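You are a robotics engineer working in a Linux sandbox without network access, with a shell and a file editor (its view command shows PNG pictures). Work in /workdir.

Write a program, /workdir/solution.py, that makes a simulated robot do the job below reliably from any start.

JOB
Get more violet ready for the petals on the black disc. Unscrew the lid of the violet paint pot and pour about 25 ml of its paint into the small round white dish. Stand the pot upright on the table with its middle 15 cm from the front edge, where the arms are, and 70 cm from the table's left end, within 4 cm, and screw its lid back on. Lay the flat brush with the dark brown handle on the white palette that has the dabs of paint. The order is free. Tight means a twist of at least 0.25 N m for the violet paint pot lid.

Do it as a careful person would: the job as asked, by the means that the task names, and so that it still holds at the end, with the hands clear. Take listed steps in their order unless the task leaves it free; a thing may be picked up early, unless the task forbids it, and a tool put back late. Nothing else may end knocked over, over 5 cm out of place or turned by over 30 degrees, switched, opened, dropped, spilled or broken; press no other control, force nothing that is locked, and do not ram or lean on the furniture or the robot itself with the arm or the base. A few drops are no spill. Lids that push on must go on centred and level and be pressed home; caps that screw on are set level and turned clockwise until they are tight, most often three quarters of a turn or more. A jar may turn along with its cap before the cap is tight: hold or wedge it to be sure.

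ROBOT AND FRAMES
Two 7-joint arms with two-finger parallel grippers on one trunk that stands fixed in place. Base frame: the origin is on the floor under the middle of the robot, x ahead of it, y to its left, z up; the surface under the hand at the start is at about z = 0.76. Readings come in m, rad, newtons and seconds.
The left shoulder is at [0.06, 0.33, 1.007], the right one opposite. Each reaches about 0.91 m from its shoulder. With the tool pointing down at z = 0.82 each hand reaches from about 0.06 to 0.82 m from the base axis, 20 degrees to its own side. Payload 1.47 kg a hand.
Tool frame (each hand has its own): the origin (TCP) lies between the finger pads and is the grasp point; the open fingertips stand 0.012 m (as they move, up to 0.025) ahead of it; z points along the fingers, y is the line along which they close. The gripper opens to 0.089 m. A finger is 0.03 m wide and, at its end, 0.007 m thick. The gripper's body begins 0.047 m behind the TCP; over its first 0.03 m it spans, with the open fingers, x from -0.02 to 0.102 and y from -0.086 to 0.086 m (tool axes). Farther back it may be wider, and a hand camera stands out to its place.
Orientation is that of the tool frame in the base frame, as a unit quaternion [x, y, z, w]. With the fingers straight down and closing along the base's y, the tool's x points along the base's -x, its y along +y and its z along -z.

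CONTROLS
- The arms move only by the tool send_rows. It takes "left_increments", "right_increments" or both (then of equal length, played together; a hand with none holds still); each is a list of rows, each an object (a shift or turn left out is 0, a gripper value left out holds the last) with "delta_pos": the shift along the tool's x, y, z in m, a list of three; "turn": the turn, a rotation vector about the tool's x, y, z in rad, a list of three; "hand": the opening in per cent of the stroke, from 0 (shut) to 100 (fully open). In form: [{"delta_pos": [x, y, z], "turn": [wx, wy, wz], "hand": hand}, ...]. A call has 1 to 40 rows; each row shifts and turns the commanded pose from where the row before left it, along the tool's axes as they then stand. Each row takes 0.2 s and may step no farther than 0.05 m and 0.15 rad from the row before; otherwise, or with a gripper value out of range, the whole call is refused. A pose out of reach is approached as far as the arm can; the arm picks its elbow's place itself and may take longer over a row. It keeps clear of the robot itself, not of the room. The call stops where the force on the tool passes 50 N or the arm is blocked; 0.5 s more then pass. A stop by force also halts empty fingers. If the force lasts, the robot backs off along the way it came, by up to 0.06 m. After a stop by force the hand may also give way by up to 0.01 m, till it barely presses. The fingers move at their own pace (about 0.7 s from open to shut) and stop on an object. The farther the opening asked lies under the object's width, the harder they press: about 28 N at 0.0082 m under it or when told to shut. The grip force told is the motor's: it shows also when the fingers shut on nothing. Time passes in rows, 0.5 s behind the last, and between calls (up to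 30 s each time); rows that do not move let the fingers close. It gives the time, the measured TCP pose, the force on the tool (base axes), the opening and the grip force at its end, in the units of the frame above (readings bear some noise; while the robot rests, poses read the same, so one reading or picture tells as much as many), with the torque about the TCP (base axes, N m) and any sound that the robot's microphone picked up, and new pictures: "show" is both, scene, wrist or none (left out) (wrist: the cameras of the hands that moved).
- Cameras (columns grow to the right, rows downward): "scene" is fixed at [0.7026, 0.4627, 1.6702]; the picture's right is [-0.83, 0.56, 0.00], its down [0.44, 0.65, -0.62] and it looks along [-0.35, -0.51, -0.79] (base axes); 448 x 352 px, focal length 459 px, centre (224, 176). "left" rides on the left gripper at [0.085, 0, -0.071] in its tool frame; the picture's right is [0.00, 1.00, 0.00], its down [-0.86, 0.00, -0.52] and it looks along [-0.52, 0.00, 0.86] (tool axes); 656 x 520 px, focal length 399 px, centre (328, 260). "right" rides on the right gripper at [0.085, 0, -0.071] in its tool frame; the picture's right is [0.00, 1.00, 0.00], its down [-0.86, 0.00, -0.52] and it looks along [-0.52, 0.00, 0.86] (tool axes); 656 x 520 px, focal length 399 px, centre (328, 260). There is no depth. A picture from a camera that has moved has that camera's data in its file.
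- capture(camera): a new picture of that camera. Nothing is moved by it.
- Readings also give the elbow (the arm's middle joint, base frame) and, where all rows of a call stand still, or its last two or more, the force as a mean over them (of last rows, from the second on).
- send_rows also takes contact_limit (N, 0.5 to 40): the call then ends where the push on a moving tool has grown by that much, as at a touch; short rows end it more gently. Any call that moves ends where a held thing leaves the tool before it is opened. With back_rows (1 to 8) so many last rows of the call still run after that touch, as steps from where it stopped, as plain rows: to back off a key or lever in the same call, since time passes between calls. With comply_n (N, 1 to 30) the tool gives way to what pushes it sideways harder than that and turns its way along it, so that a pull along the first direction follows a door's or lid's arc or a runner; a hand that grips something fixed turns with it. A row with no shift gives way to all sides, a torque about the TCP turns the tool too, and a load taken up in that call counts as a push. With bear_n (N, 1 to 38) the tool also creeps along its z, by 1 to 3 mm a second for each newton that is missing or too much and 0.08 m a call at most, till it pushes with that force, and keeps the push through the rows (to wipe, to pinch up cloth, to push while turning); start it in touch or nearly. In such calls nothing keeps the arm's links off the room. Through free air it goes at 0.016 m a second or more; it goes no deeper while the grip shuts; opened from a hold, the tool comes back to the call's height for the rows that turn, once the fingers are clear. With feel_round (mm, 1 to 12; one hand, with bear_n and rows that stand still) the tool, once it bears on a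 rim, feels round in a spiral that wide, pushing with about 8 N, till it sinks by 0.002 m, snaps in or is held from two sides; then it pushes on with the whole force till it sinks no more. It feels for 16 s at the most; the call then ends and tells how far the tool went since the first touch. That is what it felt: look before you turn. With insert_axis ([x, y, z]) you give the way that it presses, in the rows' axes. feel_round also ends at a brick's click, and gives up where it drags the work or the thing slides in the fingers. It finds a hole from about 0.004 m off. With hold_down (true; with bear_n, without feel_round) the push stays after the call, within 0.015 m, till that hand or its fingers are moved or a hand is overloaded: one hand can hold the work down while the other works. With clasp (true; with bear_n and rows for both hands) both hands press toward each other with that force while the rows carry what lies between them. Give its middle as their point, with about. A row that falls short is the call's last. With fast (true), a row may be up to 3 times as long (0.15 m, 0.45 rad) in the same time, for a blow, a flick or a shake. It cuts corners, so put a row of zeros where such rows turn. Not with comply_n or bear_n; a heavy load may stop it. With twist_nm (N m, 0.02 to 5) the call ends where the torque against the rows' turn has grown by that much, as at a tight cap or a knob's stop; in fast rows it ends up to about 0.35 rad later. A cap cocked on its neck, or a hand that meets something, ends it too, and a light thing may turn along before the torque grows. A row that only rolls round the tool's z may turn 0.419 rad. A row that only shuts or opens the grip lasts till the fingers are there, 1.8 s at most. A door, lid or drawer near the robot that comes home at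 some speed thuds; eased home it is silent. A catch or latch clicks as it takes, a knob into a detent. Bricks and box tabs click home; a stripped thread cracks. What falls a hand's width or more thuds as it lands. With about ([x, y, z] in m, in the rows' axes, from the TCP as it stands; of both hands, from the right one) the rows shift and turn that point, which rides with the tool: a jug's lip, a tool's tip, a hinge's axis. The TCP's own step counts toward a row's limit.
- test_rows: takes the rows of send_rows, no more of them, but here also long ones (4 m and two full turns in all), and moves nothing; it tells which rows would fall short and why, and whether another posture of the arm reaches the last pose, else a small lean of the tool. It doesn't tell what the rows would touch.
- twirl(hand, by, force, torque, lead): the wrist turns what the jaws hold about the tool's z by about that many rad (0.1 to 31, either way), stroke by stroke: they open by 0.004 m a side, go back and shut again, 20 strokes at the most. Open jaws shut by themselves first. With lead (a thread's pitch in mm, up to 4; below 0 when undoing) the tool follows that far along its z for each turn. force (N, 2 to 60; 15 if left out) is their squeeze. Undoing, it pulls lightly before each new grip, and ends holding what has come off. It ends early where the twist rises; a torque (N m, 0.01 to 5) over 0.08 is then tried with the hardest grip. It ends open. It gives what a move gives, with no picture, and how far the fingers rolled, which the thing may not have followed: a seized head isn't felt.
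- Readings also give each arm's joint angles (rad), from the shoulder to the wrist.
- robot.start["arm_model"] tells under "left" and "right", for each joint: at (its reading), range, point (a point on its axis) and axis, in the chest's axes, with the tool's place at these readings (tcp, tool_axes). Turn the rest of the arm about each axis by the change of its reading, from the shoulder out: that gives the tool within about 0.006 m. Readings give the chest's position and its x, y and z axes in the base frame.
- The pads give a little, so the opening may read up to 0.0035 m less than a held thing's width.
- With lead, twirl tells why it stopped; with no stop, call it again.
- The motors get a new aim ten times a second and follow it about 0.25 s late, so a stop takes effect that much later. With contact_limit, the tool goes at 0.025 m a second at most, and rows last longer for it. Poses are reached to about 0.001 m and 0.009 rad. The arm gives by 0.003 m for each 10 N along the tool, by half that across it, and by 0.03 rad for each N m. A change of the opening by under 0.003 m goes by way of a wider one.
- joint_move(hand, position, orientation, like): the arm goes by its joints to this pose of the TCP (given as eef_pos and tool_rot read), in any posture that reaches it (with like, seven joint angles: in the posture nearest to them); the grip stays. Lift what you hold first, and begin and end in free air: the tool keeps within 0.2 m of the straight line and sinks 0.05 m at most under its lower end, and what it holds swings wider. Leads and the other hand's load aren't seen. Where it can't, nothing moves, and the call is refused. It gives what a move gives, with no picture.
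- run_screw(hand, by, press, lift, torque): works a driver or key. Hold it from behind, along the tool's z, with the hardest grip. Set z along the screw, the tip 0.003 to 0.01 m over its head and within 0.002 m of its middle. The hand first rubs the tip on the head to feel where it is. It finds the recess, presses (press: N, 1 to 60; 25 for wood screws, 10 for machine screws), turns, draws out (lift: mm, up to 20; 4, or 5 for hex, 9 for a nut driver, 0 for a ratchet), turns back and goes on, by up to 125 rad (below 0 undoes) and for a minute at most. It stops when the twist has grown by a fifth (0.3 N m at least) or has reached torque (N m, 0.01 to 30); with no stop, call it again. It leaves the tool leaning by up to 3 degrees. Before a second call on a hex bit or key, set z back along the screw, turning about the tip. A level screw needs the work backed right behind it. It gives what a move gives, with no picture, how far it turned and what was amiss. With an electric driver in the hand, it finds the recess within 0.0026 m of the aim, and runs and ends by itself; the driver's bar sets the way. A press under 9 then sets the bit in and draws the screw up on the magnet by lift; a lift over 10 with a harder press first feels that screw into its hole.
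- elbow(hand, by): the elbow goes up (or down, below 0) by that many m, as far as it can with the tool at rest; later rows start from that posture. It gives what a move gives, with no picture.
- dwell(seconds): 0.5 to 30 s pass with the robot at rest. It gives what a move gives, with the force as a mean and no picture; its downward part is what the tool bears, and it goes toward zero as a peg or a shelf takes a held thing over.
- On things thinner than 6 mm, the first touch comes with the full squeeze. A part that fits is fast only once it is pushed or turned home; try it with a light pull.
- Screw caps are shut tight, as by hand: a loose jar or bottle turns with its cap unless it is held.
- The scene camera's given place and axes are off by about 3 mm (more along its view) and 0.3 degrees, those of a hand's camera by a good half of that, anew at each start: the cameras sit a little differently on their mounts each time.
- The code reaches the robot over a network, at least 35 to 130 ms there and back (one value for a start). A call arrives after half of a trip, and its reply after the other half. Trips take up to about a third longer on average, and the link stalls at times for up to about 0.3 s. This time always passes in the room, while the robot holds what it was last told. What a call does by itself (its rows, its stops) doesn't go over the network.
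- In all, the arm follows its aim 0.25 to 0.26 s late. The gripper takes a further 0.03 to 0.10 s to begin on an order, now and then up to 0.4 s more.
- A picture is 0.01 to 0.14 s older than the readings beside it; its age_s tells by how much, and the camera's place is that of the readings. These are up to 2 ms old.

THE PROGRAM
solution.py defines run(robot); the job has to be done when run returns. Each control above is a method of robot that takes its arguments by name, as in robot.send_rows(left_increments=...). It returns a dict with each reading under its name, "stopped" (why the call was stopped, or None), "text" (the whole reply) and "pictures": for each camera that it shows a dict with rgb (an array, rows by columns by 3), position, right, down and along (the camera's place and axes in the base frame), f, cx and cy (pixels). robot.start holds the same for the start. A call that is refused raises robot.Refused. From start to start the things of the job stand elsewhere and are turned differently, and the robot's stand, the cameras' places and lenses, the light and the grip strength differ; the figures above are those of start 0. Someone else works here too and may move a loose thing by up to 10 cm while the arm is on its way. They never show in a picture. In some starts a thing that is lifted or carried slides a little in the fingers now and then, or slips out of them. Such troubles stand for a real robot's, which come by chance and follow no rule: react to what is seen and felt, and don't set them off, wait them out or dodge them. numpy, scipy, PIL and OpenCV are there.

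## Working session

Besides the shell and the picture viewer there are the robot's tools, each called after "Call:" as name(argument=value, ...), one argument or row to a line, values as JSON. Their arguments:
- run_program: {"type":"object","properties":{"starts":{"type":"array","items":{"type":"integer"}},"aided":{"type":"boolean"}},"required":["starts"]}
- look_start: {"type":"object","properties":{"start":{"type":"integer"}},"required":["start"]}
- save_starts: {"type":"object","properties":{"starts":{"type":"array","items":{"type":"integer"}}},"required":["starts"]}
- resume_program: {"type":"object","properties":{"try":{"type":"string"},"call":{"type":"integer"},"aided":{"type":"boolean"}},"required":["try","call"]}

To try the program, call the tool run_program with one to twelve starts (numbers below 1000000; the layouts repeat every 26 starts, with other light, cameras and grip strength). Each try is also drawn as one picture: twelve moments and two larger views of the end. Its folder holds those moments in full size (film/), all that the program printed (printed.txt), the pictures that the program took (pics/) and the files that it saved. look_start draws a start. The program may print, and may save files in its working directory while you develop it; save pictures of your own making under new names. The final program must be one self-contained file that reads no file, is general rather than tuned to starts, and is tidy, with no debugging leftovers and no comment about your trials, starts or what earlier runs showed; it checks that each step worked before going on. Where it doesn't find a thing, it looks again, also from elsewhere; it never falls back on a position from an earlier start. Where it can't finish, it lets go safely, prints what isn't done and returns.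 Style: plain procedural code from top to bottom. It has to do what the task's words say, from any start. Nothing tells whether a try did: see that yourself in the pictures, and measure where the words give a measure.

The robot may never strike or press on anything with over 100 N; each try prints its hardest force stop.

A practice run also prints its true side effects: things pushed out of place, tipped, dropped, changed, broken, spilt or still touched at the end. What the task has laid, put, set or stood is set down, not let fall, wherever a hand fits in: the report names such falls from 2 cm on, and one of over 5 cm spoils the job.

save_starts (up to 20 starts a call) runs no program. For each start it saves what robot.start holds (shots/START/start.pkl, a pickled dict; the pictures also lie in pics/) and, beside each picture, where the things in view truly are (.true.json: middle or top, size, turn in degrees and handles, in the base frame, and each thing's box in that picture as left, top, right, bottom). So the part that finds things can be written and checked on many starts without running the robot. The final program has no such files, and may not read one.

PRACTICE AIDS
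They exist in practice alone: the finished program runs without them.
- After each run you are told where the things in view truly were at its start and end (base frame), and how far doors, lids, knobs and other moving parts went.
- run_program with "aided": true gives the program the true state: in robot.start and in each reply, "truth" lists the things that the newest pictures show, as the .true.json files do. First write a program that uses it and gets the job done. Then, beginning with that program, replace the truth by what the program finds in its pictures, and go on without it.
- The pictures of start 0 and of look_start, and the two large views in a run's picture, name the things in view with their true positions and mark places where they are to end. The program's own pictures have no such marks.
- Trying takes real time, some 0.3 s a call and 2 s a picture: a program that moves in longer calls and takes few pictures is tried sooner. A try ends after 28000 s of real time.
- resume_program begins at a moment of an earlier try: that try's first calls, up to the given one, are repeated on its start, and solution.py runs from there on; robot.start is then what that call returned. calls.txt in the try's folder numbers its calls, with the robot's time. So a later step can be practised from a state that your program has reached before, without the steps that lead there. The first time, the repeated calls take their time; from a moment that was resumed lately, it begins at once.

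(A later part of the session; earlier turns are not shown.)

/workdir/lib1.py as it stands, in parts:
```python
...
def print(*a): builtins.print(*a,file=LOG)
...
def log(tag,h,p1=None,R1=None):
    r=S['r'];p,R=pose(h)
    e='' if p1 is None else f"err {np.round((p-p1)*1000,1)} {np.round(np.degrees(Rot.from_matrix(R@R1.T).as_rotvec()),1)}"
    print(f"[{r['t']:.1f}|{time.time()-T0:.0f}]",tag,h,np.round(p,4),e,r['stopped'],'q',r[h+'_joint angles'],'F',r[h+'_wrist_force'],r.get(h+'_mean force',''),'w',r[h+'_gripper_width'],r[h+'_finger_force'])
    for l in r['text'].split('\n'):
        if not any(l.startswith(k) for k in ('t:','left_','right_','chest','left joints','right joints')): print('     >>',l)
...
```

Call:
run_program(
  starts=[1,6,8,22],
  aided=true,
)

```text
start 1: the program ran to its end; ended at 890 s after 86 calls; force stops 0; side effects: none; picture: runs/008_start1/film.png
truly, at the start (base frame, m): violet paint pot middle [0.42, 0.2, 0.795], turned -90.0 degrees; mixing dish middle [0.366, -0.1, 0.774], turned -100.0 degrees; craft table top [0.588, 0.0, 0.76], turned -90.0 degrees; brown flat brush middle [0.69, -0.042, 0.765], turned 121.0 degrees; paint palette middle [0.594, -0.197, 0.765], turned -89.0 degrees; violet paint pot lid middle [0.42, 0.2, 0.827], turned -90.0 degrees; turntable plate middle [0.6, 0.33, 0.801], turned to -0.0 degrees (shut 0.0, open 360.0); painting turntable middle [0.6, 0.33, 0.776], turned -90.0 degrees; yellow wide brush middle [0.56, 0.459, 0.765], turned 3.0 degrees; yellow wide brush bristles middle [0.653, 0.464, 0.766], turned to 0.3 degrees (shut 0.0, open 65.0); bouquet disc middle [0.69, 0.135, 0.761], turned -90.0 degrees; brown flat brush bristles middle [0.645, 0.032, 0.766],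 turned to 0.2 degrees (shut 0.0, open 65.0); old silver disc middle [0.54, 0.58, 0.761], turned -78.0 degrees; stirring stick middle [0.77, 0.335, 0.761], turned -82.0 degrees; half-painted disc middle [0.646, -0.019, 0.761], turned 12.0 degrees
truly, at the end (base frame, m): violet paint pot middle [0.418, 0.127, 0.795], turned -108.0 degrees; mixing dish middle [0.366, -0.1, 0.774], turned -100.0 degrees; craft table top [0.588, 0.0, 0.76], turned -90.0 degrees; brown flat brush middle [0.69, -0.042, 0.765], turned 121.0 degrees; paint palette middle [0.594, -0.197, 0.765], turned -89.0 degrees; violet paint pot lid middle [0.418, 0.127, 0.827], turned -77.0 degrees; half-painted disc middle [0.646, -0.019, 0.761], turned 12.0 degrees; bouquet disc middle [0.69, 0.135, 0.761], turned -90.0 degrees; turntable plate middle [0.6, 0.33, 0.801], turned to -0.0 degrees (shut 0.0, open 360.0); painting turntable middle [0.6, 0.33, 0.776], turned -90.0 degrees; yellow wide brush middle [0.56, 0.459, 0.765], turned 3.0 degrees; red liner brush middle [0.8, 0.068, 0.763], turned 86.0 degrees; old silver disc middle [0.54, 0.58, 0.761], turned -78.0 degrees
truly, parts that move: turntable plate turns from 0 (shut) to 360 (open) degrees: -0 at the start, -0 to -0 on the way, -0 at the end; yellow wide brush bristles turns from 0 (shut) to 65 (open) degrees: 0.3 at the start, 0.3 to 0.3 on the way, 0.3 at the end; brown flat brush bristles turns from 0 (shut) to 65 (open) degrees: 0.2 at the start, 0.2 to 0.2 on the way, 0.2 at the end

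start 6: the program ran to its end; ended at 897 s after 86 calls; force stops 0; side effects: none; picture: runs/008_start6/film.png
truly, at the start (base frame, m): violet paint pot middle [0.42, 0.2, 0.795], turned -90.0 degrees; mixing dish middle [0.388, -0.199, 0.774], turned 173.0 degrees; craft table top [0.588, 0.0, 0.76], turned -90.0 degrees; brown flat brush middle [0.69, -0.042, 0.765], turned 121.0 degrees; paint palette middle [0.594, -0.197, 0.765], turned -89.0 degrees; violet paint pot lid middle [0.42, 0.2, 0.827], turned -90.0 degrees; turntable plate middle [0.6, 0.33, 0.801], turned to -0.0 degrees (shut 0.0, open 360.0); painting turntable middle [0.6, 0.33, 0.776], turned -90.0 degrees; brown flat brush bristles middle [0.645, 0.032, 0.766], turned to 0.2 degrees (shut 0.0, open 65.0); bouquet disc middle [0.69, 0.135, 0.761], turned -90.0 degrees; half-painted disc middle [0.646, -0.019, 0.761], turned 12.0 degrees; paint rag middle [0.537, -0.416, 0.761], its own corners [[0.456, -0.349, 0.761], [0.475, -0.496, 0.763], [0.617, -0.482, 0.767], [0.604, -0.336, 0.762]], 100% lying open; rinse jar middle [0.67, -0.365, 0.805], turned -90.0 degrees; yellow wide brush middle [0.56, 0.459, 0.765], turned 3.0 degrees; yellow wide brush bristles middle [0.653, 0.464, 0.766], turned to 0.3 degrees (shut 0.0, open 65.0)
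truly, at the end (base frame, m): violet paint pot middle [0.422, 0.13, 0.795], turned -106.0 degrees; mixing dish middle [0.388, -0.199, 0.774], turned 173.0 degrees; craft table top [0.588, 0.0, 0.76], turned -90.0 degrees; brown flat brush middle [0.69, -0.042, 0.765], turned 121.0 degrees; paint palette middle [0.594, -0.197, 0.765], turned -89.0 degrees; violet paint pot lid middle [0.422, 0.13, 0.827], turned -74.0 degrees; half-painted disc middle [0.646, -0.019, 0.761], turned 12.0 degrees; brown flat brush bristles middle [0.645, 0.032, 0.766], turned to 0.2 degrees (shut 0.0, open 65.0); paint rag middle [0.537, -0.416, 0.761], its own corners [[0.456, -0.349, 0.761], [0.475, -0.496, 0.763], [0.617, -0.482, 0.767], [0.604, -0.336, 0.762]], 100% lying open; bouquet disc middle [0.69, 0.135, 0.761], turned -90.0 degrees; turntable plate middle [0.6, 0.33, 0.801], turned to -0.0 degrees (shut 0.0, open 360.0); rinse jar middle [0.67, -0.365, 0.805], turned -90.0 degrees; yellow wide brush middle [0.56, 0.459, 0.765], turned 3.0 degrees; painting turntable middle [0.6, 0.33, 0.776], turned -90.0 degrees; blue round brush middle [0.805, -0.119, 0.764], turned -87.0 degrees; red liner brush middle [0.8, 0.068, 0.763], turned 86.0 degrees
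truly, parts that move: turntable plate turns from 0 (shut) to 360 (open) degrees: -0 at the start, -0 to -0 on the way, -0 at the end; brown flat brush bristles turns from 0 (shut) to 65 (open) degrees: 0.2 at the start, 0.2 to 0.2 on the way, 0.2 at the end; yellow wide brush bristles turns from 0 (shut) to 65 (open) degrees: 0.3 at the start, 0.3 to 0.3 on the way, 0.3 at the end

start 8: the program ran to its end; ended at 896 s after 86 calls; force stops 0; side effects: none; picture: runs/008_start8/film.png
truly, at the start (base frame, m): violet paint pot middle [0.42, 0.15, 0.795], turned -90.0 degrees; mixing dish middle [0.39, -0.123, 0.774], turned 76.0 degrees; craft table top [0.588, -0.05, 0.76], turned -90.0 degrees; brown flat brush middle [0.69, -0.092, 0.765], turned 121.0 degrees; paint palette middle [0.594, -0.247, 0.765], turned -89.0 degrees; violet paint pot lid middle [0.42, 0.15, 0.827], turned -90.0 degrees; turntable plate middle [0.6, 0.28, 0.801], turned to -0.0 degrees (shut 0.0, open 360.0); half-painted disc middle [0.646, -0.069, 0.761], turned 12.0 degrees; paint rag middle [0.537, -0.466, 0.761], its own corners [[0.456, -0.399, 0.761], [0.475, -0.546, 0.763], [0.617, -0.532, 0.767], [0.604, -0.386, 0.762]], 100% lying open; rinse jar middle [0.67, -0.415, 0.805], turned -90.0 degrees; brown flat brush bristles middle [0.645, -0.018, 0.766], turned to 0.2 degrees (shut 0.0, open 65.0); yellow wide brush middle [0.56, 0.409, 0.765], turned 3.0 degrees; bouquet disc middle [0.69, 0.085, 0.761], turned -90.0 degrees; yellow wide brush bristles middle [0.653, 0.414, 0.766], turned to 0.3 degrees (shut 0.0, open 65.0)
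truly, at the end (base frame, m): violet paint pot middle [0.42, 0.124, 0.795], turned -109.0 degrees; mixing dish middle [0.39, -0.123, 0.774], turned 76.0 degrees; craft table top [0.588, -0.05, 0.76], turned -90.0 degrees; brown flat brush middle [0.69, -0.092, 0.765], turned 121.0 degrees; paint palette middle [0.594, -0.247, 0.765], turned -89.0 degrees; violet paint pot lid middle [0.42, 0.124, 0.827], turned -68.0 degrees; brown flat brush bristles middle [0.645, -0.018, 0.766], turned to 0.2 degrees (shut 0.0, open 65.0); half-painted disc middle [0.646, -0.069, 0.761], turned 12.0 degrees; bouquet disc middle [0.69, 0.085, 0.761], turned -90.0 degrees; turntable plate middle [0.6, 0.28, 0.801], turned to -0.0 degrees (shut 0.0, open 360.0); painting turntable middle [0.6, 0.28, 0.776], turned -90.0 degrees; yellow wide brush middle [0.56, 0.409, 0.765], turned 3.0 degrees; red liner brush middle [0.8, 0.018, 0.763], turned 86.0 degrees; old silver disc middle [0.54, 0.53, 0.761], turned -78.0 degrees; blue round brush middle [0.805, -0.169, 0.764], turned -87.0 degrees
truly, parts that move: turntable plate turns from 0 (shut) to 360 (open) degrees: -0 at the start, -0 to -0 on the way, -0 at the end; brown flat brush bristles turns from 0 (shut) to 65 (open) degrees: 0.2 at the start, 0.2 to 0.2 on the way, 0.2 at the end; yellow wide brush bristles turns from 0 (shut) to 65 (open) degrees: 0.3 at the start, 0.3 to 0.3 on the way, 0.3 at the end; red liner brush bristles turns from 0 (shut) to 65 (open) degrees: 0.8 at the start, 0.8 to 0.8 on the way, 0.8 at the end

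start 22: the program ran to its end; ended at 930 s after 86 calls; force stops 0; side effects: none; picture: runs/008_start22/film.png
truly, at the start (base frame, m): violet paint pot middle [0.42, 0.15, 0.795], turned -90.0 degrees; mixing dish middle [0.349, -0.076, 0.774], turned 31.0 degrees; craft table top [0.588, -0.05, 0.76], turned -90.0 degrees; brown flat brush middle [0.69, -0.092, 0.765], turned 121.0 degrees; paint palette middle [0.594, -0.247, 0.765], turned -89.0 degrees; violet paint pot lid middle [0.42, 0.15, 0.827], turned -90.0 degrees; turntable plate middle [0.6, 0.28, 0.801], turned to -0.0 degrees (shut 0.0, open 360.0); painting turntable middle [0.6, 0.28, 0.776], turned -90.0 degrees; bouquet disc middle [0.69, 0.085, 0.761], turned -90.0 degrees; brown flat brush bristles middle [0.645, -0.018, 0.766], turned to 0.2 degrees (shut 0.0, open 65.0); yellow wide brush middle [0.56, 0.409, 0.765], turned 3.0 degrees; half-painted disc middle [0.646, -0.069, 0.761], turned 12.0 degrees; yellow wide brush bristles middle [0.653, 0.414, 0.766], turned to 0.3 degrees (shut 0.0, open 65.0); stirring stick middle [0.77, 0.285, 0.761], turned -82.0 degrees
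truly, at the end (base frame, m): violet paint pot middle [0.42, 0.126, 0.795], turned -109.0 degrees; mixing dish middle [0.349, -0.076, 0.774], turned 31.0 degrees; craft table top [0.588, -0.05, 0.76], turned -90.0 degrees; brown flat brush middle [0.69, -0.092, 0.765], turned 121.0 degrees; paint palette middle [0.594, -0.247, 0.765], turned -89.0 degrees; violet paint pot lid middle [0.42, 0.126, 0.827], turned 140.0 degrees; half-painted disc middle [0.646, -0.069, 0.761], turned 12.0 degrees; turntable plate middle [0.6, 0.28, 0.801], turned to -0.0 degrees (shut 0.0, open 360.0); bouquet disc middle [0.69, 0.085, 0.761], turned -90.0 degrees; painting turntable middle [0.6, 0.28, 0.776], turned -90.0 degrees; yellow wide brush middle [0.56, 0.409, 0.765], turned 3.0 degrees; old silver disc middle [0.54, 0.53, 0.761], turned -78.0 degrees; yellow wide brush bristles middle [0.653, 0.414, 0.766], turned to 0.3 degrees (shut 0.0, open 65.0)
truly, parts that move: turntable plate turns from 0 (shut) to 360 (open) degrees: -0 at the start, -0 to -0 on the way, -0 at the end; brown flat brush bristles turns from 0 (shut) to 65 (open) degrees: 0.2 at the start, 0.2 to 0.2 on the way, 0.2 at the end; yellow wide brush bristles turns from 0 (shut) to 65 (open) degrees: 0.3 at the start, 0.3 to 0.3 on the way, 0.3 at the end; red liner brush bristles turns from 0 (shut) to 65 (open) degrees: 0.8 at the start, 0.8 to 0.8 on the way, 0.8 at the end
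```

```bash
cd /workdir; python3 lev.py runs/008_start{1,6,8,22}; python3 - <<'E'
import re,numpy as np
for s in (1,6,8,22):
    L=open(f'runs/008_start{s}/log.txt').read().split('\n')
    w=[eval(l.split(' L ')[1])[2] for l in L if 'weigh 30' in l]
    a,b=np.array(w[:10]),np.array(w[10:])
    print(s,'before %.3f+-%.3f after %.3f+-%.3f diff %.1f g'%(a.mean(),a.std()/3,b.mean(),b.std()/3.6,(b.mean()-a.mean())/9.81e-3))
    i=[k for k,l in enumerate(L) if 'feel' in l][0]
    for l in L[i-4:i+24]:
        if re.search(r"T (mixing|brown|paint pal)|dict_keys",l): continue
        print('   ',re.sub(r" q \[.*?\]","",l)[:200])
print([l for l in L if 'dict_keys' in l])
E
```

```text
runs/008_start1 paint z 0.7813 r 0.0248 rim z 0.7879 r 0.0423 depth 6.66 mm; off [ 0.41 -0.85] [-0.6 -0.4  2.1  2.6 -0.   1.1] rms 0.41
runs/008_start6 paint z 0.7716 r 0.0338 rim z 0.7879 r 0.0428 depth 16.34 mm; off [-0.03 -0.  ] [-0.6  0.6  0.3  2.4 -0.7  4. ] rms 0.44
runs/008_start8 paint z 0.7739 r 0.0345 rim z 0.7879 r 0.0426 depth 14.07 mm; off [0.01 0.03] [ 0.9 -1.2 -0.2  0.6 -0.1 -1.3] rms 0.35
runs/008_start22 paint z 0.7777 r 0.0360 rim z 0.7877 r 0.0425 depth 9.96 mm; off [-0.05  0.09] [-0.3 -0.1  0.9 -3.5 -0.7 -5.3] rms 0.41
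1 before -1.160+-0.010 after -1.034+-0.008 diff 12.8 g
    [381.6|876] move left [0.4181 0.1311 1.0043] err [-1.5 -0.9  0.7] [ 0.1  0.1 -0. ] None F [0.5, 0.5, 0.1] [0.03, -0.32, -0.31] w 0.0433 28.5
       T violet paint pot [0.421, 0.131, 0.912] -90.0 0 [0.877, 0.947]
       T violet paint pot lid [0.419, 0.129, 0.992] -148.0 0 [0.986, 0.999]
    [383.4|881] move left [0.4189 0.1316 0.9676] err [-0.7 -0.4 -1. ] [-0.2 -0.3 -0.1] None F [0.8, 0.2, -0.6] [-0.15, 0.18, -0.22] w 0.0433 28.0
    [386.2|891] feel left [0.4196 0.1313 0.9569] err [ 0.  -0.7 -6.7] [ 0.2 -0.1 -0.1] stopped in row 3 (left hand): it sank and bears again, or is held from two sides; the commanded pose is now the measu
         >> the left tool went since the first touch: [-0.0003, 0.0006, -0.006]
         >> stopped in row 3 (left hand): it sank and bears again, or is held from two sides; the commanded pose is now the measured one
       T violet paint pot [0.421, 0.13, 0.91] -90.0 1 [0.874, 0.945]
       T violet paint pot lid [0.421, 0.13, 0.945] -148.0 1 [0.938, 0.951]
    [403.6|937] twirl left [0.421  0.1298 0.9529]  the twist at the wrist rose to the torque asked for F [-0.6, -0.4, 0.5] [-0.18, -0.06, -0.12] w 0.064 0.0
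         >> fingers rolled: 4.573
         >> strokes: 3
         >> stopped: the twist at the wrist rose to the torque asked for
       T violet paint pot [0.421, 0.128, 0.909] -101.0 1 [0.873, 0.944]
       T violet paint pot lid [0.421, 0.128, 0.941] -69.0 1 [0.934, 0.948]
    [415.9|974] twirl left [0.4213 0.1297 0.953 ]  the twist at the wrist rose to the torque asked for F [-0.4, 0.1, -0.3] [-0.22, 0.03, -0.13] w 0.064 0.0
         >> fingers rolled: 0.035
         >> strokes: 2
         >> stopped: the twist at the wrist rose to the torque asked for
       T violet paint pot [0.42, 0.128, 0.909] -107.0 1 [0.873, 0.944]
       T violet paint pot lid [0.421, 0.129, 0.941] -76.0 1 [0.934, 0.948]
6 before -1.172+-0.010 after -0.938+-0.007 diff 23.9 g
    [384.7|894] move left [0.4254 0.1368 1.005 ] err [ 1.2  1.8 -0.4] [ 0.2 -0.1 -0.3] None F [0.3, 0.4, 0.0] [-0.13, -0.16, -0.06] w 0.0436 27.1
       T violet paint pot [0.424, 0.132, 0.912] -90.0 1 [0.877, 0.948]
       T violet paint pot lid [0.426, 0.135, 0.993] -147.0 0 [0.986, 0.999]
    [386.5|897] move left [0.4237 0.1338 0.9715] err [-0.5 -1.2  1.1] [ 0.1 -0.3  0.3] None F [0.2, 0.4, -0.2] [-0.25, 0.23, 0.05] w 0.0436 26.0
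    [394.1|922] feel left [0.4223 0.1347 0.9585] err [ 1.1 -0.3 -6.9] [-0.7 -0.1  0.2] stopped in row 3 (left hand): it sank and bears again, or is held from two sides; the commanded pose is now the measu
         >> the left tool went since the first touch: [-0.0019, 0.0018, -0.0049]
         >> stopped in row 3 (left hand): it sank and bears again, or is held from two sides; the commanded pose is now the measured one
       T violet paint pot [0.423, 0.132, 0.911] -90.0 1 [0.876, 0.946]
       T violet paint pot lid [0.423, 0.133, 0.946] -147.0 1 [0.939, 0.953]
    [411.5|971] twirl left [0.4232 0.1327 0.9546]  the twist at the wrist rose to the torque asked for F [-0.4, -0.6, -0.1] [-0.11, 0.09, -0.06] w 0.0645 0.1
         >> fingers rolled: 4.573
         >> strokes: 3
         >> stopped: the twist at the wrist rose to the torque asked for
       T violet paint pot [0.423, 0.132, 0.91] -97.0 1 [0.875, 0.945]
       T violet paint pot lid [0.423, 0.132, 0.942] -65.0 1 [0.935, 0.949]
    [423.9|1012] twirl left [0.4234 0.1324 0.955 ]  the twist at the wrist rose to the torque asked for F [-0.5, -1.4, -0.4] [-0.03, 0.07, 0.21] w 0.0639 0.1
         >> fingers rolled: 0.035
         >> strokes: 2
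         >> stopped: the twist at the wrist rose to the torque asked for
       T violet paint pot [0.423, 0.132, 0.91] -105.0 1 [0.875, 0.945]
       T violet paint pot lid [0.423, 0.132, 0.942] -73.0 1 [0.935, 0.949]
8 before -1.177+-0.007 after -0.829+-0.007 diff 35.5 g
    [381.8|906] move left [0.4195 0.1298 1.0005] err [-0.1 -1.   0.1] [-0.1  0.   0.2] None F [1.1, -0.2, 0.6] [-0.25, -0.14, 0.11] w 0.0432 28.0
       T violet paint pot [0.419, 0.129, 0.909] -89.0 0 [0.874, 0.944]
       T violet paint pot lid [0.418, 0.131, 0.989] -137.0 0 [0.982, 0.996]
    [383.6|911] move left [0.4187 0.1311 0.9652] err [-0.9  0.3 -0.2] [-0.1  0.   0.2] None F [1.5, -0.5, 0.4] [0.14, 0.27, 0.19] w 0.0432 27.9
    [393.6|940] feel left [0.4197 0.1264 0.9544] err [ 0.1 -1.4 -6. ] [ 0.3 -0.4 -0.8] stopped in row 3 (left hand): it sank and bears again, or is held from two sides; the commanded pose is now the measu
         >> the left tool went since the first touch: [0.0007, -0.0034, -0.0051]
         >> stopped in row 3 (left hand): it sank and bears again, or is held from two sides; the commanded pose is now the measured one
       T violet paint pot [0.419, 0.128, 0.908] -90.0 0 [0.873, 0.943]
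       T violet paint pot lid [0.418, 0.128, 0.943] -138.0 0 [0.936, 0.95]
    [411.1|982] twirl left [0.4184 0.128  0.9508]  the twist at the wrist rose to the torque asked for F [0.8, -0.3, 0.2] [0.03, 0.17, 0.0] w 0.0641 0.0
         >> fingers rolled: 4.677
         >> strokes: 3
         >> stopped: the twist at the wrist rose to the torque asked for
       T violet paint pot [0.418, 0.128, 0.907] -104.0 0 [0.872, 0.942]
       T violet paint pot lid [0.418, 0.128, 0.939] -62.0 0 [0.933, 0.946]
    [423.4|1013] twirl left [0.4187 0.1279 0.9514]  the twist at the wrist rose to the torque asked for F [0.3, 0.1, 0.1] [0.01, -0.07, -0.04] w 0.0641 0.0
         >> fingers rolled: 0.017
         >> strokes: 2
         >> stopped: the twist at the wrist rose to the torque asked for
       T violet paint pot [0.418, 0.128, 0.907] -108.0 0 [0.872, 0.942]
       T violet paint pot lid [0.418, 0.128, 0.939] -67.0 0 [0.933, 0.946]
22 before -1.161+-0.008 after -0.606+-0.006 diff 56.6 g
    [385.1|914] move left [0.4173 0.1272 1.003 ] err [ 0.2 -0.2  0.8] [-0.2  0.1  0.3] None F [-0.5, 0.1, 0.3] [0.12, -0.08, -0.02] w 0.0436 27.2
       T violet paint pot [0.42, 0.129, 0.91] -90.0 0 [0.875, 0.945]
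       T violet paint pot lid [0.417, 0.127, 0.99] -147.0 0 [0.984, 0.997]
    [387.0|918] move left [0.4153 0.1279 0.9681] err [-1.8  0.5  0.9] [ 0.4 -0.2  0.2] None F [-1.0, -0.4, 2.1] [-0.15, -0.59, 2.2] w 0.0436 27.7
    [396.6|943] feel left [0.4176 0.1316 0.9619] err [-2.5  1.2 -0.3] [-0.9 -0.2  1.2] stopped in row 3 (left hand): it sank and bears again, or is held from two sides; the commanded pose is now the measu
         >> the left tool went since the first touch: [0.0021, 0.0042, -0.0045]
         >> stopped in row 3 (left hand): it sank and bears again, or is held from two sides; the commanded pose is now the measured one
       T violet paint pot [0.421, 0.128, 0.909] -90.0 1 [0.873, 0.944]
       T violet paint pot lid [0.418, 0.131, 0.95] -146.0 2 [0.942, 0.957]
    [438.9|1049] twirl left [0.4201 0.1288 0.9587]  None F [-0.8, 0.6, -0.2] [0.02, 0.24, 0.02] w 0.0637 0.0
         >> fingers rolled: 12.008
         >> strokes: 5
       T violet paint pot [0.421, 0.128, 0.908] -90.0 1 [0.872, 0.943]
       T violet paint pot lid [0.421, 0.128, 0.94] -128.0 1 [0.933, 0.948]
    [455.2|1093] twirl left [0.4202 0.1284 0.9583]  the twist at the wrist rose to the torque asked for F [0.6, 0.3, -0.2] [-0.15, -0.23, -0.18] w 0.0641 0.1
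         >> fingers rolled: 1.518
         >> strokes: 3
         >> stopped: the twist at the wrist rose to the torque asked for
       T violet paint pot [0.421, 0.127, 0.908] -110.0 0 [0.873, 0.943]
       T violet paint pot lid [0.421, 0.127, 0.94] 139.0 0 [0.933, 0.946]
    [456.8|1098] move left [0.4199 0.1302 0.9522] err [-0.7  0.1 -0.8] [0. 0. 0.] None F [-0.3, -0.1, -0.4] [0.48, 0.18, -0.13] w 0.0641 0.1
['dict_keys([\'stopped\', \'text\', \'t\', \'left_eef_pos\', \'left_tool_rot\', \'left_wrist_force\', \'left_mean force\', \'left_torque\', \'left_gripper_width\', \'left_finger_force\', \'left_joint angles\', \'left_elbow\', \'right_eef_pos\', \'right_tool_rot\', \'right_wrist_force\', \'right_mean force\', \'right_torque\', \'right_gripper_width\', \'right_finger_force\', \'right_joint angles\', \'right_elbow\', "left joints allow a turn about the tool\'s z of", \'the left tool went since the first touch\', \'chest position\', \'chest axes\', \'stopped in row 3 (left hand)\', \'truth\', \'pictures\'])']
```

```bash
cd /workdir
cat > data.py <<'E'
import cv2,numpy as np,json,glob,pickle
def load(f):
    c=json.load(open(f[:-4]+'.json')); c={k:(np.array(v,float) if isinstance(v,list) else v) for k,v in c.items()}
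    c['rgb']=cv2.imread(f)[:,:,::-1].copy(); c['file']=f; return c
def truth(s):
    T={}
    for f in glob.glob(f'shots/{s%26}/pics/*.true.json'):
        j=json.load(open(f)); j=j['things'] if isinstance(j,dict) else j
        for t in j: T[t['name']]=t
    return T
def save(ims,cols,out='v/a.png',scale=1):
    ims=[np.clip(i,0,255).astype(np.uint8) for i in ims]; ims=[np.dstack([i]*3) if i.ndim==2 else i for i in ims]
    h=max(i.shape[0] for i in ims); w=max(i.shape[1] for i in ims)
    ims=[np.pad(i,((0,h-i.shape[0]+2),(0,w-i.shape[1]+2),(0,0))) for i in ims]
    while len(ims)%cols: ims.append(ims[0]*0)
    m=np.vstack([np.hstack(ims[i:i+cols]) for i in range(0,len(ims),cols)])
    if scale!=1: m=cv2.resize(m,None,fx=scale,fy=scale,interpolation=cv2.INTER_AREA if scale<1 else cv2.INTER_CUBIC)
    cv2.imwrite(out,m[:,:,::-1])
S6=[0,2,3,4,5,6,7,8,9,10,11,12]
E
python3 - <<'E'
from data import *
print(truth(0)['craft table'])
ims=[]
for s in S6:
    c=load(f'runs/006_start{s}/pics/001_left.png')
    ims.append(c['rgb'][:360,280:])
save(ims,6,scale=0.8)
E
```

```text
{'name': 'craft table', 'top': [0.588, 0.05, 0.76], 'size': [1.56, 0.76], 'yaw': -90.0}
```

View /workdir/v/a.png

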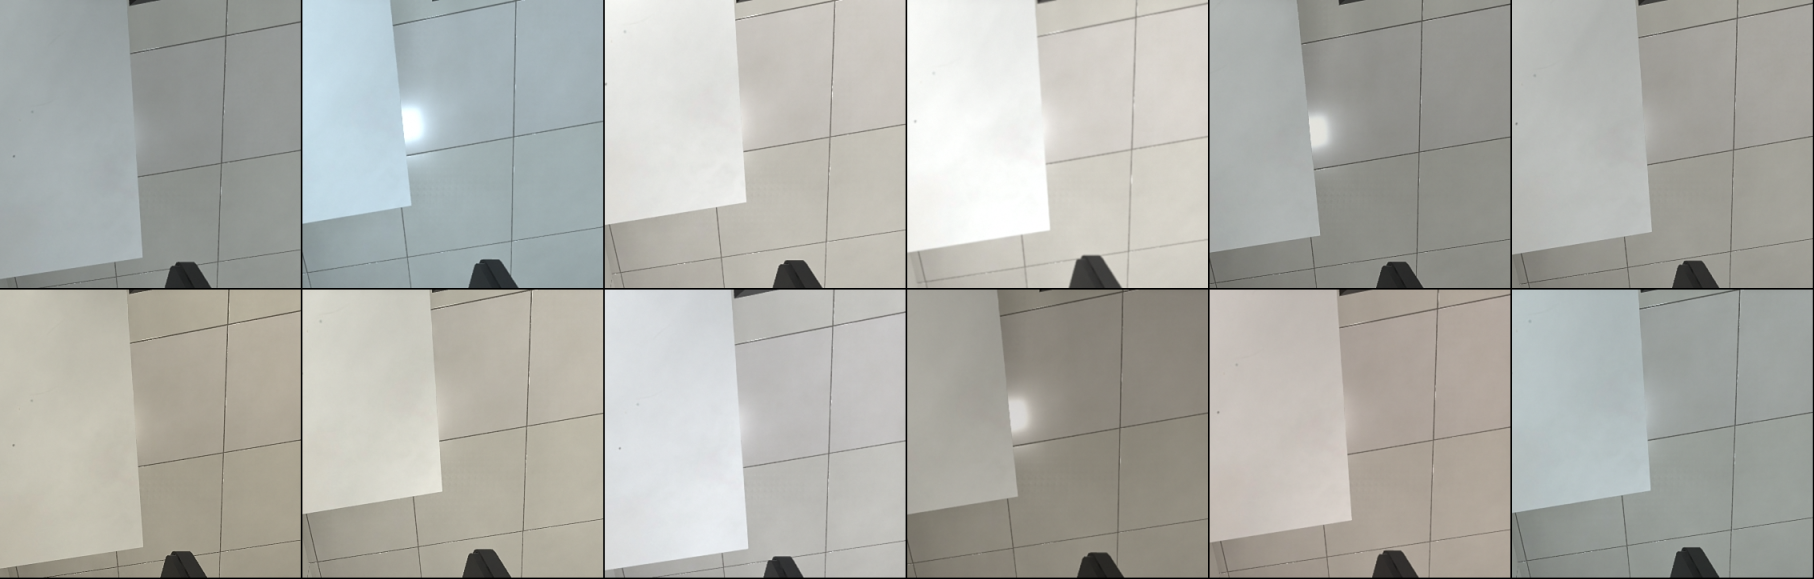

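```bash
cd /workdir; cat > p_head.py <<'E'
"""Pour violet paint into the dish, stand and close the pot, and lay the brown brush on the palette."""
import cv2
import numpy as np
from scipy.ndimage import gaussian_filter1d, map_coordinates
from scipy.optimize import least_squares
from scipy.spatial.transform import Rotation

TABLE_Z = 0.76
POT_HEIGHT = 0.0735            # foot to the top of the shut lid
POT_RADIUS = 0.025
LID_RADIUS = 0.0215
DISH_RIM_Z = 0.788
DISH_RADIUS = 0.0425
PALETTE_SIZE = (0.26, 0.182)
PALETTE_RIM_Z = 0.771
BRUSH_Z = 0.765
E
cat > p_see.py <<'E'

# ---------------------------------------------------------------- pictures


def camera_axes(pic):
    return np.array([pic['right'], pic['down'], pic['along']], float)


def to_pixels(pic, points):
    """Column and row of base-frame points."""
    q = (np.asarray(points, float) - pic['position']) @ camera_axes(pic).T
    depth = np.maximum(q[..., 2], 1e-6)
    return (pic['cx'] - 0.5 + pic['f'] * q[..., 0] / depth,
            pic['cy'] - 0.5 + pic['f'] * q[..., 1] / depth)


def to_rays(pic, col, row):
    col, row = np.asarray(col, float), np.asarray(row, float)
    rays = np.stack([(col + 0.5 - pic['cx']) / pic['f'], (row + 0.5 - pic['cy']) / pic['f'], np.ones_like(col)], -1)
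    return rays @ camera_axes(pic)


def to_level(pic, col, row, z):
    """Where the rays through these pixels meet the level z."""
    rays = to_rays(pic, col, row)
    return pic['position'] + rays * ((z - pic['position'][2]) / rays[..., 2])[..., None]


def clear_of_hand(pic):
    """Mask of the part of a hand camera's picture that the fingers and their load leave free."""
    rows, cols = pic['rgb'].shape[:2]
    free = np.zeros((rows, cols), bool)
    if pic.get('opening', 0.0) > 0.085:
        free[:int(pic['cy'] + 0.125 * pic['f'])] = True
        free[:, int(pic['cx'] - 0.30 * pic['f']):int(pic['cx'] + 0.30 * pic['f'])] = True
    else:
        free[:int(pic['cy'] + 0.02 * pic['f'])] = True
    free[:3], free[-3:], free[:, :3], free[:, -3:] = False, False, False, False
    return free


def balanced(pic):
    """The picture in units of the table top's colour."""
    if 'balanced' not in pic:
        rgb = pic['rgb'].astype(np.float32)
        sample = rgb[::4, ::4].reshape(-1, 3)
        light = sample.sum(1)
        low, high = np.percentile(light, [50, 90])
        white = np.median(sample[(light >= low) & (light <= high)], axis=0)
        pic['balanced'] = rgb / np.maximum(white, 1.0).astype(np.float32)
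    return pic['balanced']


def top_view(pic, z, centre, half, cell, free=None):
    """The level z around centre as seen from above (rows along x, columns along y), its seen part and its axes."""
    xs = centre[0] + np.arange(-half[0], half[0] + cell / 2, cell)
    ys = centre[1] + np.arange(-half[1], half[1] + cell / 2, cell)
    grid = np.stack(np.broadcast_arrays(xs[:, None], ys[None, :], z), -1)
    col, row = (np.clip(v, -9, 9999).astype(np.float32) for v in to_pixels(pic, grid))
    image = balanced(pic)
    pixels_per_cell = cell * pic['f'] / max(pic['position'][2] - z, 0.02)
    if pixels_per_cell > 1.5:
        image = cv2.GaussianBlur(image, (0, 0), 0.4 * pixels_per_cell)
    view = cv2.remap(image, col, row, cv2.INTER_LINEAR, borderMode=cv2.BORDER_REPLICATE)
    free = clear_of_hand(pic) if free is None else free
    seen = cv2.remap(free.astype(np.uint8), col, row, cv2.INTER_NEAREST) > 0
    return view, seen, xs, ys


def gaze(pic, z):
    """Middle and half size of the patch of the level z that the picture shows well."""
    reach = max(pic['position'][2] - z, 0.05)
    return to_level(pic, pic['cx'], pic['cy'] - 40, z)[:2], (1.1 * reach, 1.1 * reach)


def slopes(view, blur):
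    grey = cv2.GaussianBlur(np.log(view.mean(2) + 0.05), (0, 0), blur)
    return np.gradient(grey)


def violet(colours):
    """How surely each colour is the dark violet of the paint and the lid, from 0 to 1."""
    red, green, blue = np.moveaxis(colours, -1, 0)
    tint = (np.minimum(red + 0.02, blue) - green) / (green + 0.08)
    return np.clip((tint - 0.10) / 0.15, 0, 1) * np.clip((0.48 - green) / 0.10, 0, 1) * (blue > 0.9 * red)


def disc(radius, size=None):
    size = size or int(np.ceil(radius))
    i, j = np.mgrid[-size:size + 1, -size:size + 1]
    return (np.hypot(i, j) <= radius).astype(np.float32)


def average(image, kernel):
    return cv2.filter2D(image.astype(np.float32), -1, kernel / kernel.sum(), borderType=cv2.BORDER_CONSTANT)


def peak(score):
    return np.unravel_index(np.argmax(score), score.shape)


def spokes(pic, image, centre, radii, angles):
    """Values of the image along level spokes round centre, and the pixels they lie at."""
    out = np.stack([np.cos(angles), np.sin(angles), np.zeros_like(angles)], -1)
    col, row = to_pixels(pic, np.asarray(centre) + out[:, None, :] * radii[None, :, None])
    return map_coordinates(image, [row, col], order=1, mode='nearest'), col, row


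# ---------------------------------------------------------------- finding things


def find_edge(pic, axis, outward, start, middle, half_length):
    """The table's edge met first when going outward from start along this axis (0: x, 1: y).

    Gives where it crosses the line through middle, and its slant in rad.
    """
    cell = 0.002
    centre, half = [middle, middle], [half_length, half_length]
    centre[axis], half[axis] = start + outward * 0.25, 0.25
    view, seen, xs, ys = top_view(pic, TABLE_Z, centre, half, cell)
    grey = np.log(view.mean(2) + 0.05)
    across, along = (xs, ys) if axis == 0 else (ys, xs)
    if axis == 1:
        grey, seen = grey.T, seen.T
    if outward < 0:
        grey, seen, across = grey[::-1], seen[::-1], across[::-1]
    grey = cv2.blur(grey, (5, 1))
    step = np.full(grey.shape, np.nan, np.float32)
    step[2:-2] = np.where(seen[:-4] & seen[4:], grey[:-4] - grey[4:], np.nan)
    slants = np.radians(np.arange(-8, 8.1, 0.5))
    strength = np.zeros((len(slants), len(across)))
    for k, slant in enumerate(slants):
        rows = np.arange(len(across))[:, None] + np.round(outward * np.tan(slant) * (along - middle) / cell).astype(int)
        line = step[np.clip(rows, 0, len(across) - 1), np.arange(len(along))]
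        enough = np.isfinite(line).mean(1) > 0.5
        if enough.any():
            strength[k, enough] = np.nanpercentile(np.abs(line[enough]), 30, axis=1)
    found = np.nonzero(strength.max(0) > 0.035)[0]
    if not len(found):
        return None
    near = strength[:, found[0]:found[0] + 10]
    weight = np.maximum(near - 0.8 * near.max(), 0)
    return (float(weight.sum(0) @ across[found[0]:found[0] + 10] / weight.sum()),
            float(weight.sum(1) @ slants / weight.sum()))


def find_dish(pic, around=None):
    """Middle of the dish, by its round rim and pale inside: (score, [x, y]) or None."""
    cell = 0.0015
    centre, half = gaze(pic, DISH_RIM_Z) if around is None else (around, (0.19, 0.19))
    view, seen, xs, ys = top_view(pic, DISH_RIM_Z, centre, half, cell)
    gx, gy = slopes(view, 0.7)
    radius = DISH_RADIUS / cell
    size = int(radius) + 3
    i, j = np.mgrid[-size:size + 1, -size:size + 1]
    ring = np.abs(np.hypot(i, j) - radius) < 0.8
    sector = np.round(np.arctan2(j, i) / (np.pi / 8)).astype(int) % 16
    votes = np.zeros(seen.shape, np.float32)
    for k in range(16):
        c, s = np.cos(k * np.pi / 8), np.sin(k * np.pi / 8)
        edge = np.clip((np.abs(gx * c + gy * s) - 1.5 * np.abs(gy * c - gx * s)) / 0.015, 0, 1)
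        votes += average(edge * seen, (ring & (sector == k)).astype(np.float32)) / 16
    pale = (view.min(2) > 0.45) & (view.max(2) - view.min(2) < 0.13)
    wall = disc(0.97 * radius) - disc(0.0, int(np.ceil(0.97 * radius)))
    votes *= average(pale | (violet(view) > 0.3), wall) > 0.85
    i, j = peak(votes)
    if votes[i, j] < 0.45:
        return None
    return float(votes[i, j]), fit_rim(pic, np.array([xs[i], ys[j]]))


def fit_rim(pic, middle):
    """Sharper middle of the dish, from the outer edge of its rim."""
    grey = cv2.GaussianBlur(balanced(pic).mean(2), (0, 0), 0.6)
    angles, radii = np.arange(90) * np.pi / 45, DISH_RADIUS + np.linspace(-0.0025, 0.0025, 26)
    for _ in range(2):
        values, col, row = spokes(pic, grey, [*middle, DISH_RIM_Z], radii, angles)
        fall = -gaussian_filter1d(values, 1.0, axis=1, order=1)
        at = fall.argmax(1)
        good = (at > 0) & (at < len(radii) - 1) & (fall.max(1) > 0.3 * np.median(fall.max(1)))
        if good.sum() < 30:
            break
        edge = to_level(pic, col[good, at[good]], row[good, at[good]], DISH_RIM_Z)[:, :2]
        fit = least_squares(lambda v: np.linalg.norm(edge - v[:2], axis=1) - v[2], [*middle, DISH_RADIUS],
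                            loss='soft_l1', f_scale=3e-4, x_scale=1e-3)
        middle = fit.x[:2]
    return middle


def find_pot(pic, dish=None):
    """Rough middle of the standing pot, by the violet disc of its lid: (score, [x, y]) or None."""
    cell, z = 0.0015, TABLE_Z + POT_HEIGHT
    view, seen, xs, ys = top_view(pic, z, *gaze(pic, z), cell)
    mask = violet(view) * seen
    radius = LID_RADIUS / cell
    inside = average(mask, disc(0.9 * radius))
    outside = average(mask, disc(1.6 * radius) - disc(1.15 * radius, int(np.ceil(1.6 * radius))))
    score = inside - outside
    if dish is not None:
        puddle = to_level(pic, *to_pixels(pic, [*dish, TABLE_Z + 0.014]), z)
        score[np.hypot(xs[:, None] - puddle[0], ys[None, :] - puddle[1]) < 0.025] = 0
    i, j = peak(score)
    if inside[i, j] < 0.85 or score[i, j] < 0.6:
        return None
    return float(score[i, j]), np.array([xs[i], ys[j]])


def find_palette(pic, around=None):
    """The pale rectangle with dabs of paint in it: (score, [x, y], direction of its long side) or None."""
    cell = 0.003
    centre, half = gaze(pic, PALETTE_RIM_Z) if around is None else (around, (0.3, 0.3))
    view, seen, xs, ys = top_view(pic, PALETTE_RIM_Z, centre, half, cell)
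    gx, gy = slopes(view, 0.7)
    length, width = PALETTE_SIZE[0] / 2 / cell, PALETTE_SIZE[1] / 2 / cell
    size = int(np.hypot(length, width)) + 2
    i, j = np.mgrid[-size:size + 1, -size:size + 1]
    colourful = ((view.max(2) - view.min(2) > 0.2) | (view.max(2) < 0.45)) & seen
    best = None
    for angle in np.radians(np.arange(0, 180, 2.5)):
        c, s = np.cos(angle), np.sin(angle)
        u, v = np.abs(i * c + j * s), np.abs(j * c - i * s)
        along, across = np.abs(gx * c + gy * s), np.abs(gy * c - gx * s)
        ends = ((np.abs(u - length) < 0.8) & (v < width - 3)).astype(np.float32)
        sides = ((np.abs(v - width) < 0.8) & (u < length - 3)).astype(np.float32)
        score = (average(np.clip((along - 2 * across) / 0.03, 0, 1) * seen, ends)
                 + average(np.clip((across - 2 * along) / 0.03, 0, 1) * seen, sides)) / 2
        dabs = average(colourful, ((u < length - 5) & (v < width - 5)).astype(np.float32))
        score *= (dabs > 0.008) & (dabs < 0.15)
        at = peak(score)
        if best is None or score[at] > best[0]:
            best = float(score[at]), np.array([xs[at[0]], ys[at[1]]]), float(angle)
    return best if best[0] > 0.4 else None


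def brown(colours):
    """How surely each colour is the dark brown of the brush's handle, from 0 to 1."""
    red, green, blue = np.moveaxis(colours, -1, 0)
    warm = (red - blue) / (red + 0.05)
    return (np.clip((warm - 0.10) / 0.10, 0, 1) * np.clip((0.60 - red) / 0.10, 0, 1)
            * np.clip((green / (red + 1e-3) - 0.42) / 0.10, 0, 1) * (green > 0.85 * blue) * (green < 0.92 * red))


def find_brush(pic, z=BRUSH_Z, around=None, free=None):
    """The long thin dark brown handle: (score, its middle [x, y], its direction, its length) or None."""
    cell = 0.0015
    centre, half = gaze(pic, z) if around is None else (around, (0.19, 0.19))
    view, seen, xs, ys = top_view(pic, z, centre, half, cell, free)
    mask = (brown(view) * seen).astype(np.float32)
    size = int(0.05 / cell)
    i, j = np.mgrid[-size:size + 1, -size:size + 1]
    best = None
    for angle in np.radians(np.arange(0, 180, 4)):
        c, s = np.cos(angle), np.sin(angle)
        u, v = np.abs(i * c + j * s) * cell, np.abs(j * c - i * s) * cell
        core, flanks = (u < 0.045) & (v < 0.0025), (u < 0.045) & (v > 0.007) & (v < 0.012)
        kernel = (core / core.sum() - 2 * flanks / flanks.sum()).astype(np.float32)
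        score = cv2.filter2D(mask, -1, kernel, borderType=cv2.BORDER_CONSTANT)
        at = peak(score)
        if best is None or score[at] > best[0]:
            best = float(score[at]), np.array([xs[at[0]], ys[at[1]]]), angle
    score, middle, angle = best
    if score < 0.4:
        return None
    i, j = np.nonzero(mask > 0.4)
    points = np.stack([xs[i], ys[j]], -1)
    for _ in range(3):
        u, v = ((points - middle) @ np.array([[np.cos(angle), -np.sin(angle)], [np.sin(angle), np.cos(angle)]])).T
        on = np.nonzero(np.abs(v) < 0.006)[0]
        on = on[np.argsort(u[on])]
        runs = np.split(on, np.nonzero(np.diff(u[on]) > 0.012)[0] + 1)
        on = max(runs, key=lambda run: np.sum(np.abs(u[run]) < 0.045))
        slope, offset = np.polyfit(u[on], v[on], 1)
        low, high = np.percentile(u[on], [0.5, 99.5])
        mid = (low + high) / 2
        side = offset + slope * mid
        middle = middle + [mid * np.cos(angle) - side * np.sin(angle), mid * np.sin(angle) + side * np.cos(angle)]
        angle += np.arctan(slope)
    return score, middle, float(angle), float(high - low)
E
cat > t_see.py <<'E'
import sys,time
from data import *
exec(open('p_head.py').read()+open('p_see.py').read())
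np.set_printoptions(precision=1,suppress=True)
def L(s,k):
    c=load(f'runs/006_start{s}/pics/{k}.png'); c['opening']=0.088; return c
def fmt(r,t,ang=None):
    if r is None: return '   -   '
    s='%.2f %s'%(r[0],(r[1]-np.array(t[:2]))*1e3)
    if ang is not None: s+=' a%.1f'%((np.degrees(r[2])-ang+90)%180-90)
    if len(r)>3: s+=' l%.3f'%r[3]
    return s
what=sys.argv[1]
for s in S6:
    T=truth(s); t0=time.process_time()
    P=[L(s,k) for k in ('001_left','002_left','001_right','002_right')]
    top=T['craft table']['top']
    if what=='edge':
        a=[find_edge(P[1],0,-1,0.45,0.2,0.25),find_edge(P[2],0,-1,0.45,-0.15,0.25),find_edge(P[0],1,1,0.5,0.42,0.16)]
        out=[None if r is None else '%.1f %.1f'%((r[0]-t)*1e3,np.degrees(r[1])) for r,t in zip(a,[top[0]-.38,top[0]-.38,top[1]+.78])]
    if what=='dish': out=[fmt(find_dish(p),T['mixing dish']['centre']) for p in P]
    if what=='pot': out=[fmt(find_pot(p),T['violet paint pot']['centre']) for p in P]
    if what=='pal': out=[fmt(find_palette(p),T['paint palette']['centre'],T['paint palette']['yaw']+90) for p in P]
    if what=='brush': out=[fmt(find_brush(p),T['brown flat brush']['centre'],T['brown flat brush']['yaw']) for p in P]
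    print(s,' | '.join(map(str,out)),'%.1fs'%(time.process_time()-t0))
E
for w in edge dish pot pal brush; do echo == $w; python3 t_see.py $w; done
```

```text
== edge
0 -22.6 -1.8 | -22.0 2.5 | 18.4 -0.2 1.0s
2 -23.7 -0.2 | -22.0 0.0 | 19.2 0.4 1.4s
3 -24.3 -1.6 | -24.0 1.3 | 19.4 -0.2 1.3s
4 -24.2 -1.9 | -22.0 1.6 | 17.4 0.2 1.3s
5 -22.0 0.0 | -24.0 0.0 | 21.2 -0.2 1.3s
6 -22.3 -1.8 | -24.0 1.6 | 20.1 0.2 1.3s
7 -24.5 -1.7 | -24.0 1.6 | 18.5 -0.1 1.3s
8 -26.4 -1.8 | -22.0 1.6 | 18.2 0.2 1.3s
9 -18.2 -1.9 | -24.0 1.5 | 23.2 -0.2 1.2s
10 -23.3 -0.2 | -23.7 0.2 | 20.4 0.1 1.3s
11 -22.0 -2.2 | -24.0 1.4 | 20.2 0.1 1.3s
12 -24.7 -2.1 | -22.0 1.9 | 16.4 0.2 1.3s
== dish
0    -    | 0.91 [-0.   0.9] | 0.92 [ 0.9 -0.9] | 0.59 [ 577.9 -147.7] 2.6s
2    -    | 0.59 [107.4 403.9] | 0.98 [-0.3  1.7] | 0.47 [241.8  50.2] 2.3s
3    -    | 0.79 [ 0.3 20.8] | 0.94 [-0.1 -0.5] | 0.47 [226.1 -55.7] 2.1s
4    -    | 0.81 [-2.1  1.6] |    -    | 0.56 [ -4.  -21.7] 2.2s
5    -    | 0.96 [-0.2  2.4] | 0.94 [-1.5  0.9] | 0.49 [ 697.  -342.8] 2.0s
6    -    | 0.59 [-8.9 42.3] | 0.96 [-0.9  0.3] |    -    2.3s
7    -    | 0.93 [-1.4 -0.8] | 0.97 [-0.4 -1. ] | 0.61 [ 610.3 -320.3] 2.3s
8    -    | 0.93 [-1.3 -4.2] | 0.98 [ 1.1 -1.4] | 0.46 [172.1 -76.3] 2.4s
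9    -    | 0.97 [5.4 2.7] | 0.97 [-0.6 -0.2] | 0.53 [ 670.7 -209.3] 2.5s
10    -    | 0.57 [ 55.3 375. ] | 0.94 [-2.  -0.7] | 0.47 [ 8.3 12.6] 2.4s
11    -    | 0.50 [ 80.9 463.8] | 0.95 [-0.2  1.1] | 0.48 [213.4  99.6] 2.5s
12    -    | 0.89 [-4.7 -1.8] | 0.48 [ -71.7 -303. ] | 0.97 [ 1.3 -2.8] 2.4s
== pot
0    -    | 0.98 [-2.7  0.2] |    -    |    -    0.3s
2    -    | 0.96 [-5.   1.5] |    -    |    -    0.3s
3    -    | 0.99 [-3.7  0.2] | 0.82 [-4.5 -1.2] |    -    0.3s
4    -    | 0.99 [-3.   1.1] | 0.95 [ -7.1 -18.5] |    -    0.3s
5    -    | 0.97 [-4.2  2.1] |    -    |    -    0.3s
6    -    | 0.99 [-2.7  0.7] | 0.90 [ -8.2 -19.4] |    -    0.3s
7    -    | 0.99 [-3.5 -1.2] |    -    |    -    0.4s
8    -    | 0.99 [-3.5 -1.9] | 0.81 [ -7.2 -17.6] |    -    0.4s
9    -    | 0.98 [ 2.6 -0.4] |    -    |    -    0.4s
10    -    | 0.96 [-3.4  1.9] |    -    |    -    0.3s
11    -    | 0.99 [-1.4  1. ] | 0.93 [ -7.3 -19.8] |    -    0.3s
12    -    | 0.99 [-4.1 -0.3] | 0.82 [ -4.7 -11.8] |    -    0.3s
== pal
0    -    |    -    | 0.77 [ 0.6 -1.9] a1.5 | 0.84 [ 0.8 -1.9] a1.5 6.1s
2    -    |    -    | 0.60 [-8.1  0.4] a-1.0 | 0.86 [-4.9  6.1] a-1.0 6.7s
3    -    |    -    | 0.60 [-0.2 -1.3] a-1.0 | 0.89 [ 0.6 -0.4] a1.5 6.3s
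4    -    |    -    | 0.86 [-3.5 -2.5] a0.5 | 0.44 [ 4.5 -7.9] a0.5 5.3s
5    -    |    -    | 0.67 [-7.7  2.3] a-1.0 | 0.82 [-1.1 -0.1] a1.5 5.3s
6    -    |    -    | 0.61 [-8.7  4.3] a-1.0 | 0.88 [-5.9  3.6] a-1.0 5.3s
7    -    | 0.47 [-79.6 174.2] a-1.5 | 0.85 [-4.4 -6.8] a1.0 |    -    6.2s
8    -    |    -    | 0.63 [-1.5 -4.5] a-1.0 | 0.90 [-3.5  1.9] a-1.0 6.3s
9    -    |    -    | 0.83 [-1.6  3.6] a-1.0 | 0.82 [2.2 7.4] a-3.5 5.9s
10    -    |    -    | 0.62 [-8.5 -4.4] a-1.0 | 0.83 [-7.6  3.6] a-1.0 6.1s
11    -    |    -    | 0.82 [-4.9  4. ] a-1.0 | 0.87 [-4.6  2.2] a-1.0 6.8s
12    -    |    -    | 0.61 [-3.5 -6.2] a-1.0 | 0.88 [-3.4  2.5] a-1.0 6.9s
== brush
0 0.87 [-142.9  722.4] a53.5 l0.108 |    -    | 0.89 [ 20.6 -30. ] a-0.6 l0.087 | 0.98 [ 10.  -13.5] a-0.7 l0.124 5.1s
2    -    |    -    | 0.82 [  4.8 -11. ] a-0.7 l0.115 | 0.89 [  6.9 -13.1] a-0.4 l0.121 5.0s
3 0.75 [-140.9  721. ] a53.4 l0.112 |    -    | 0.91 [ 11.5 -13.1] a-0.6 l0.121 | 0.92 [  9.2 -13.6] a-0.3 l0.122 5.4s
4 0.42 [-143.9  720.4] a53.4 l0.105 |    -    | 0.95 [  9.8 -13.6] a-0.6 l0.120 | 0.95 [  9.3 -13. ] a-0.7 l0.121 6.0s
5 0.55 [-194.   757.7] a-34.7 l0.063 |    -    | 0.68 [  6.  -12.2] a0.1 l0.118 | 0.96 [  7.8 -12.7] a-0.6 l0.122 6.1s
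6 0.52 [-140.8  723.2] a53.5 l0.112 |    -    | 0.77 [  6.6 -13.9] a-0.6 l0.118 | 0.95 [  7.3 -13. ] a-0.6 l0.122 4.3s
7 0.68 [-139.5  721.9] a53.6 l0.112 |    -    | 0.78 [ 15.5 -28. ] a0.2 l0.089 | 0.94 [  8.2 -14.3] a-0.8 l0.123 5.5s
8    -    |    -    | 0.87 [  8.9 -14.8] a-0.5 l0.120 | 0.90 [  9.8 -15.6] a-0.3 l0.121 5.8s
9 0.80 [-142.2  726.8] a53.8 l0.108 |    -    | 0.81 [ 17.4 -26. ] a-0.2 l0.084 | 0.99 [  7.9 -12.4] a-0.7 l0.123 5.9s
10    -    |    -    | 0.81 [  5.1 -15.9] a-1.1 l0.120 | 0.90 [  6.5 -15.3] a-0.9 l0.122 5.7s
11 0.62 [-145.   724.2] a53.6 l0.107 |    -    | 0.91 [  7.7 -12.3] a-0.5 l0.121 | 0.96 [  7.6 -12.5] a-0.6 l0.123 5.8s
12    -    |    -    | 0.87 [  8.8 -17. ] a-1.1 l0.119 | 0.89 [  8.8 -16.4] a-0.9 l0.121 5.8s
```

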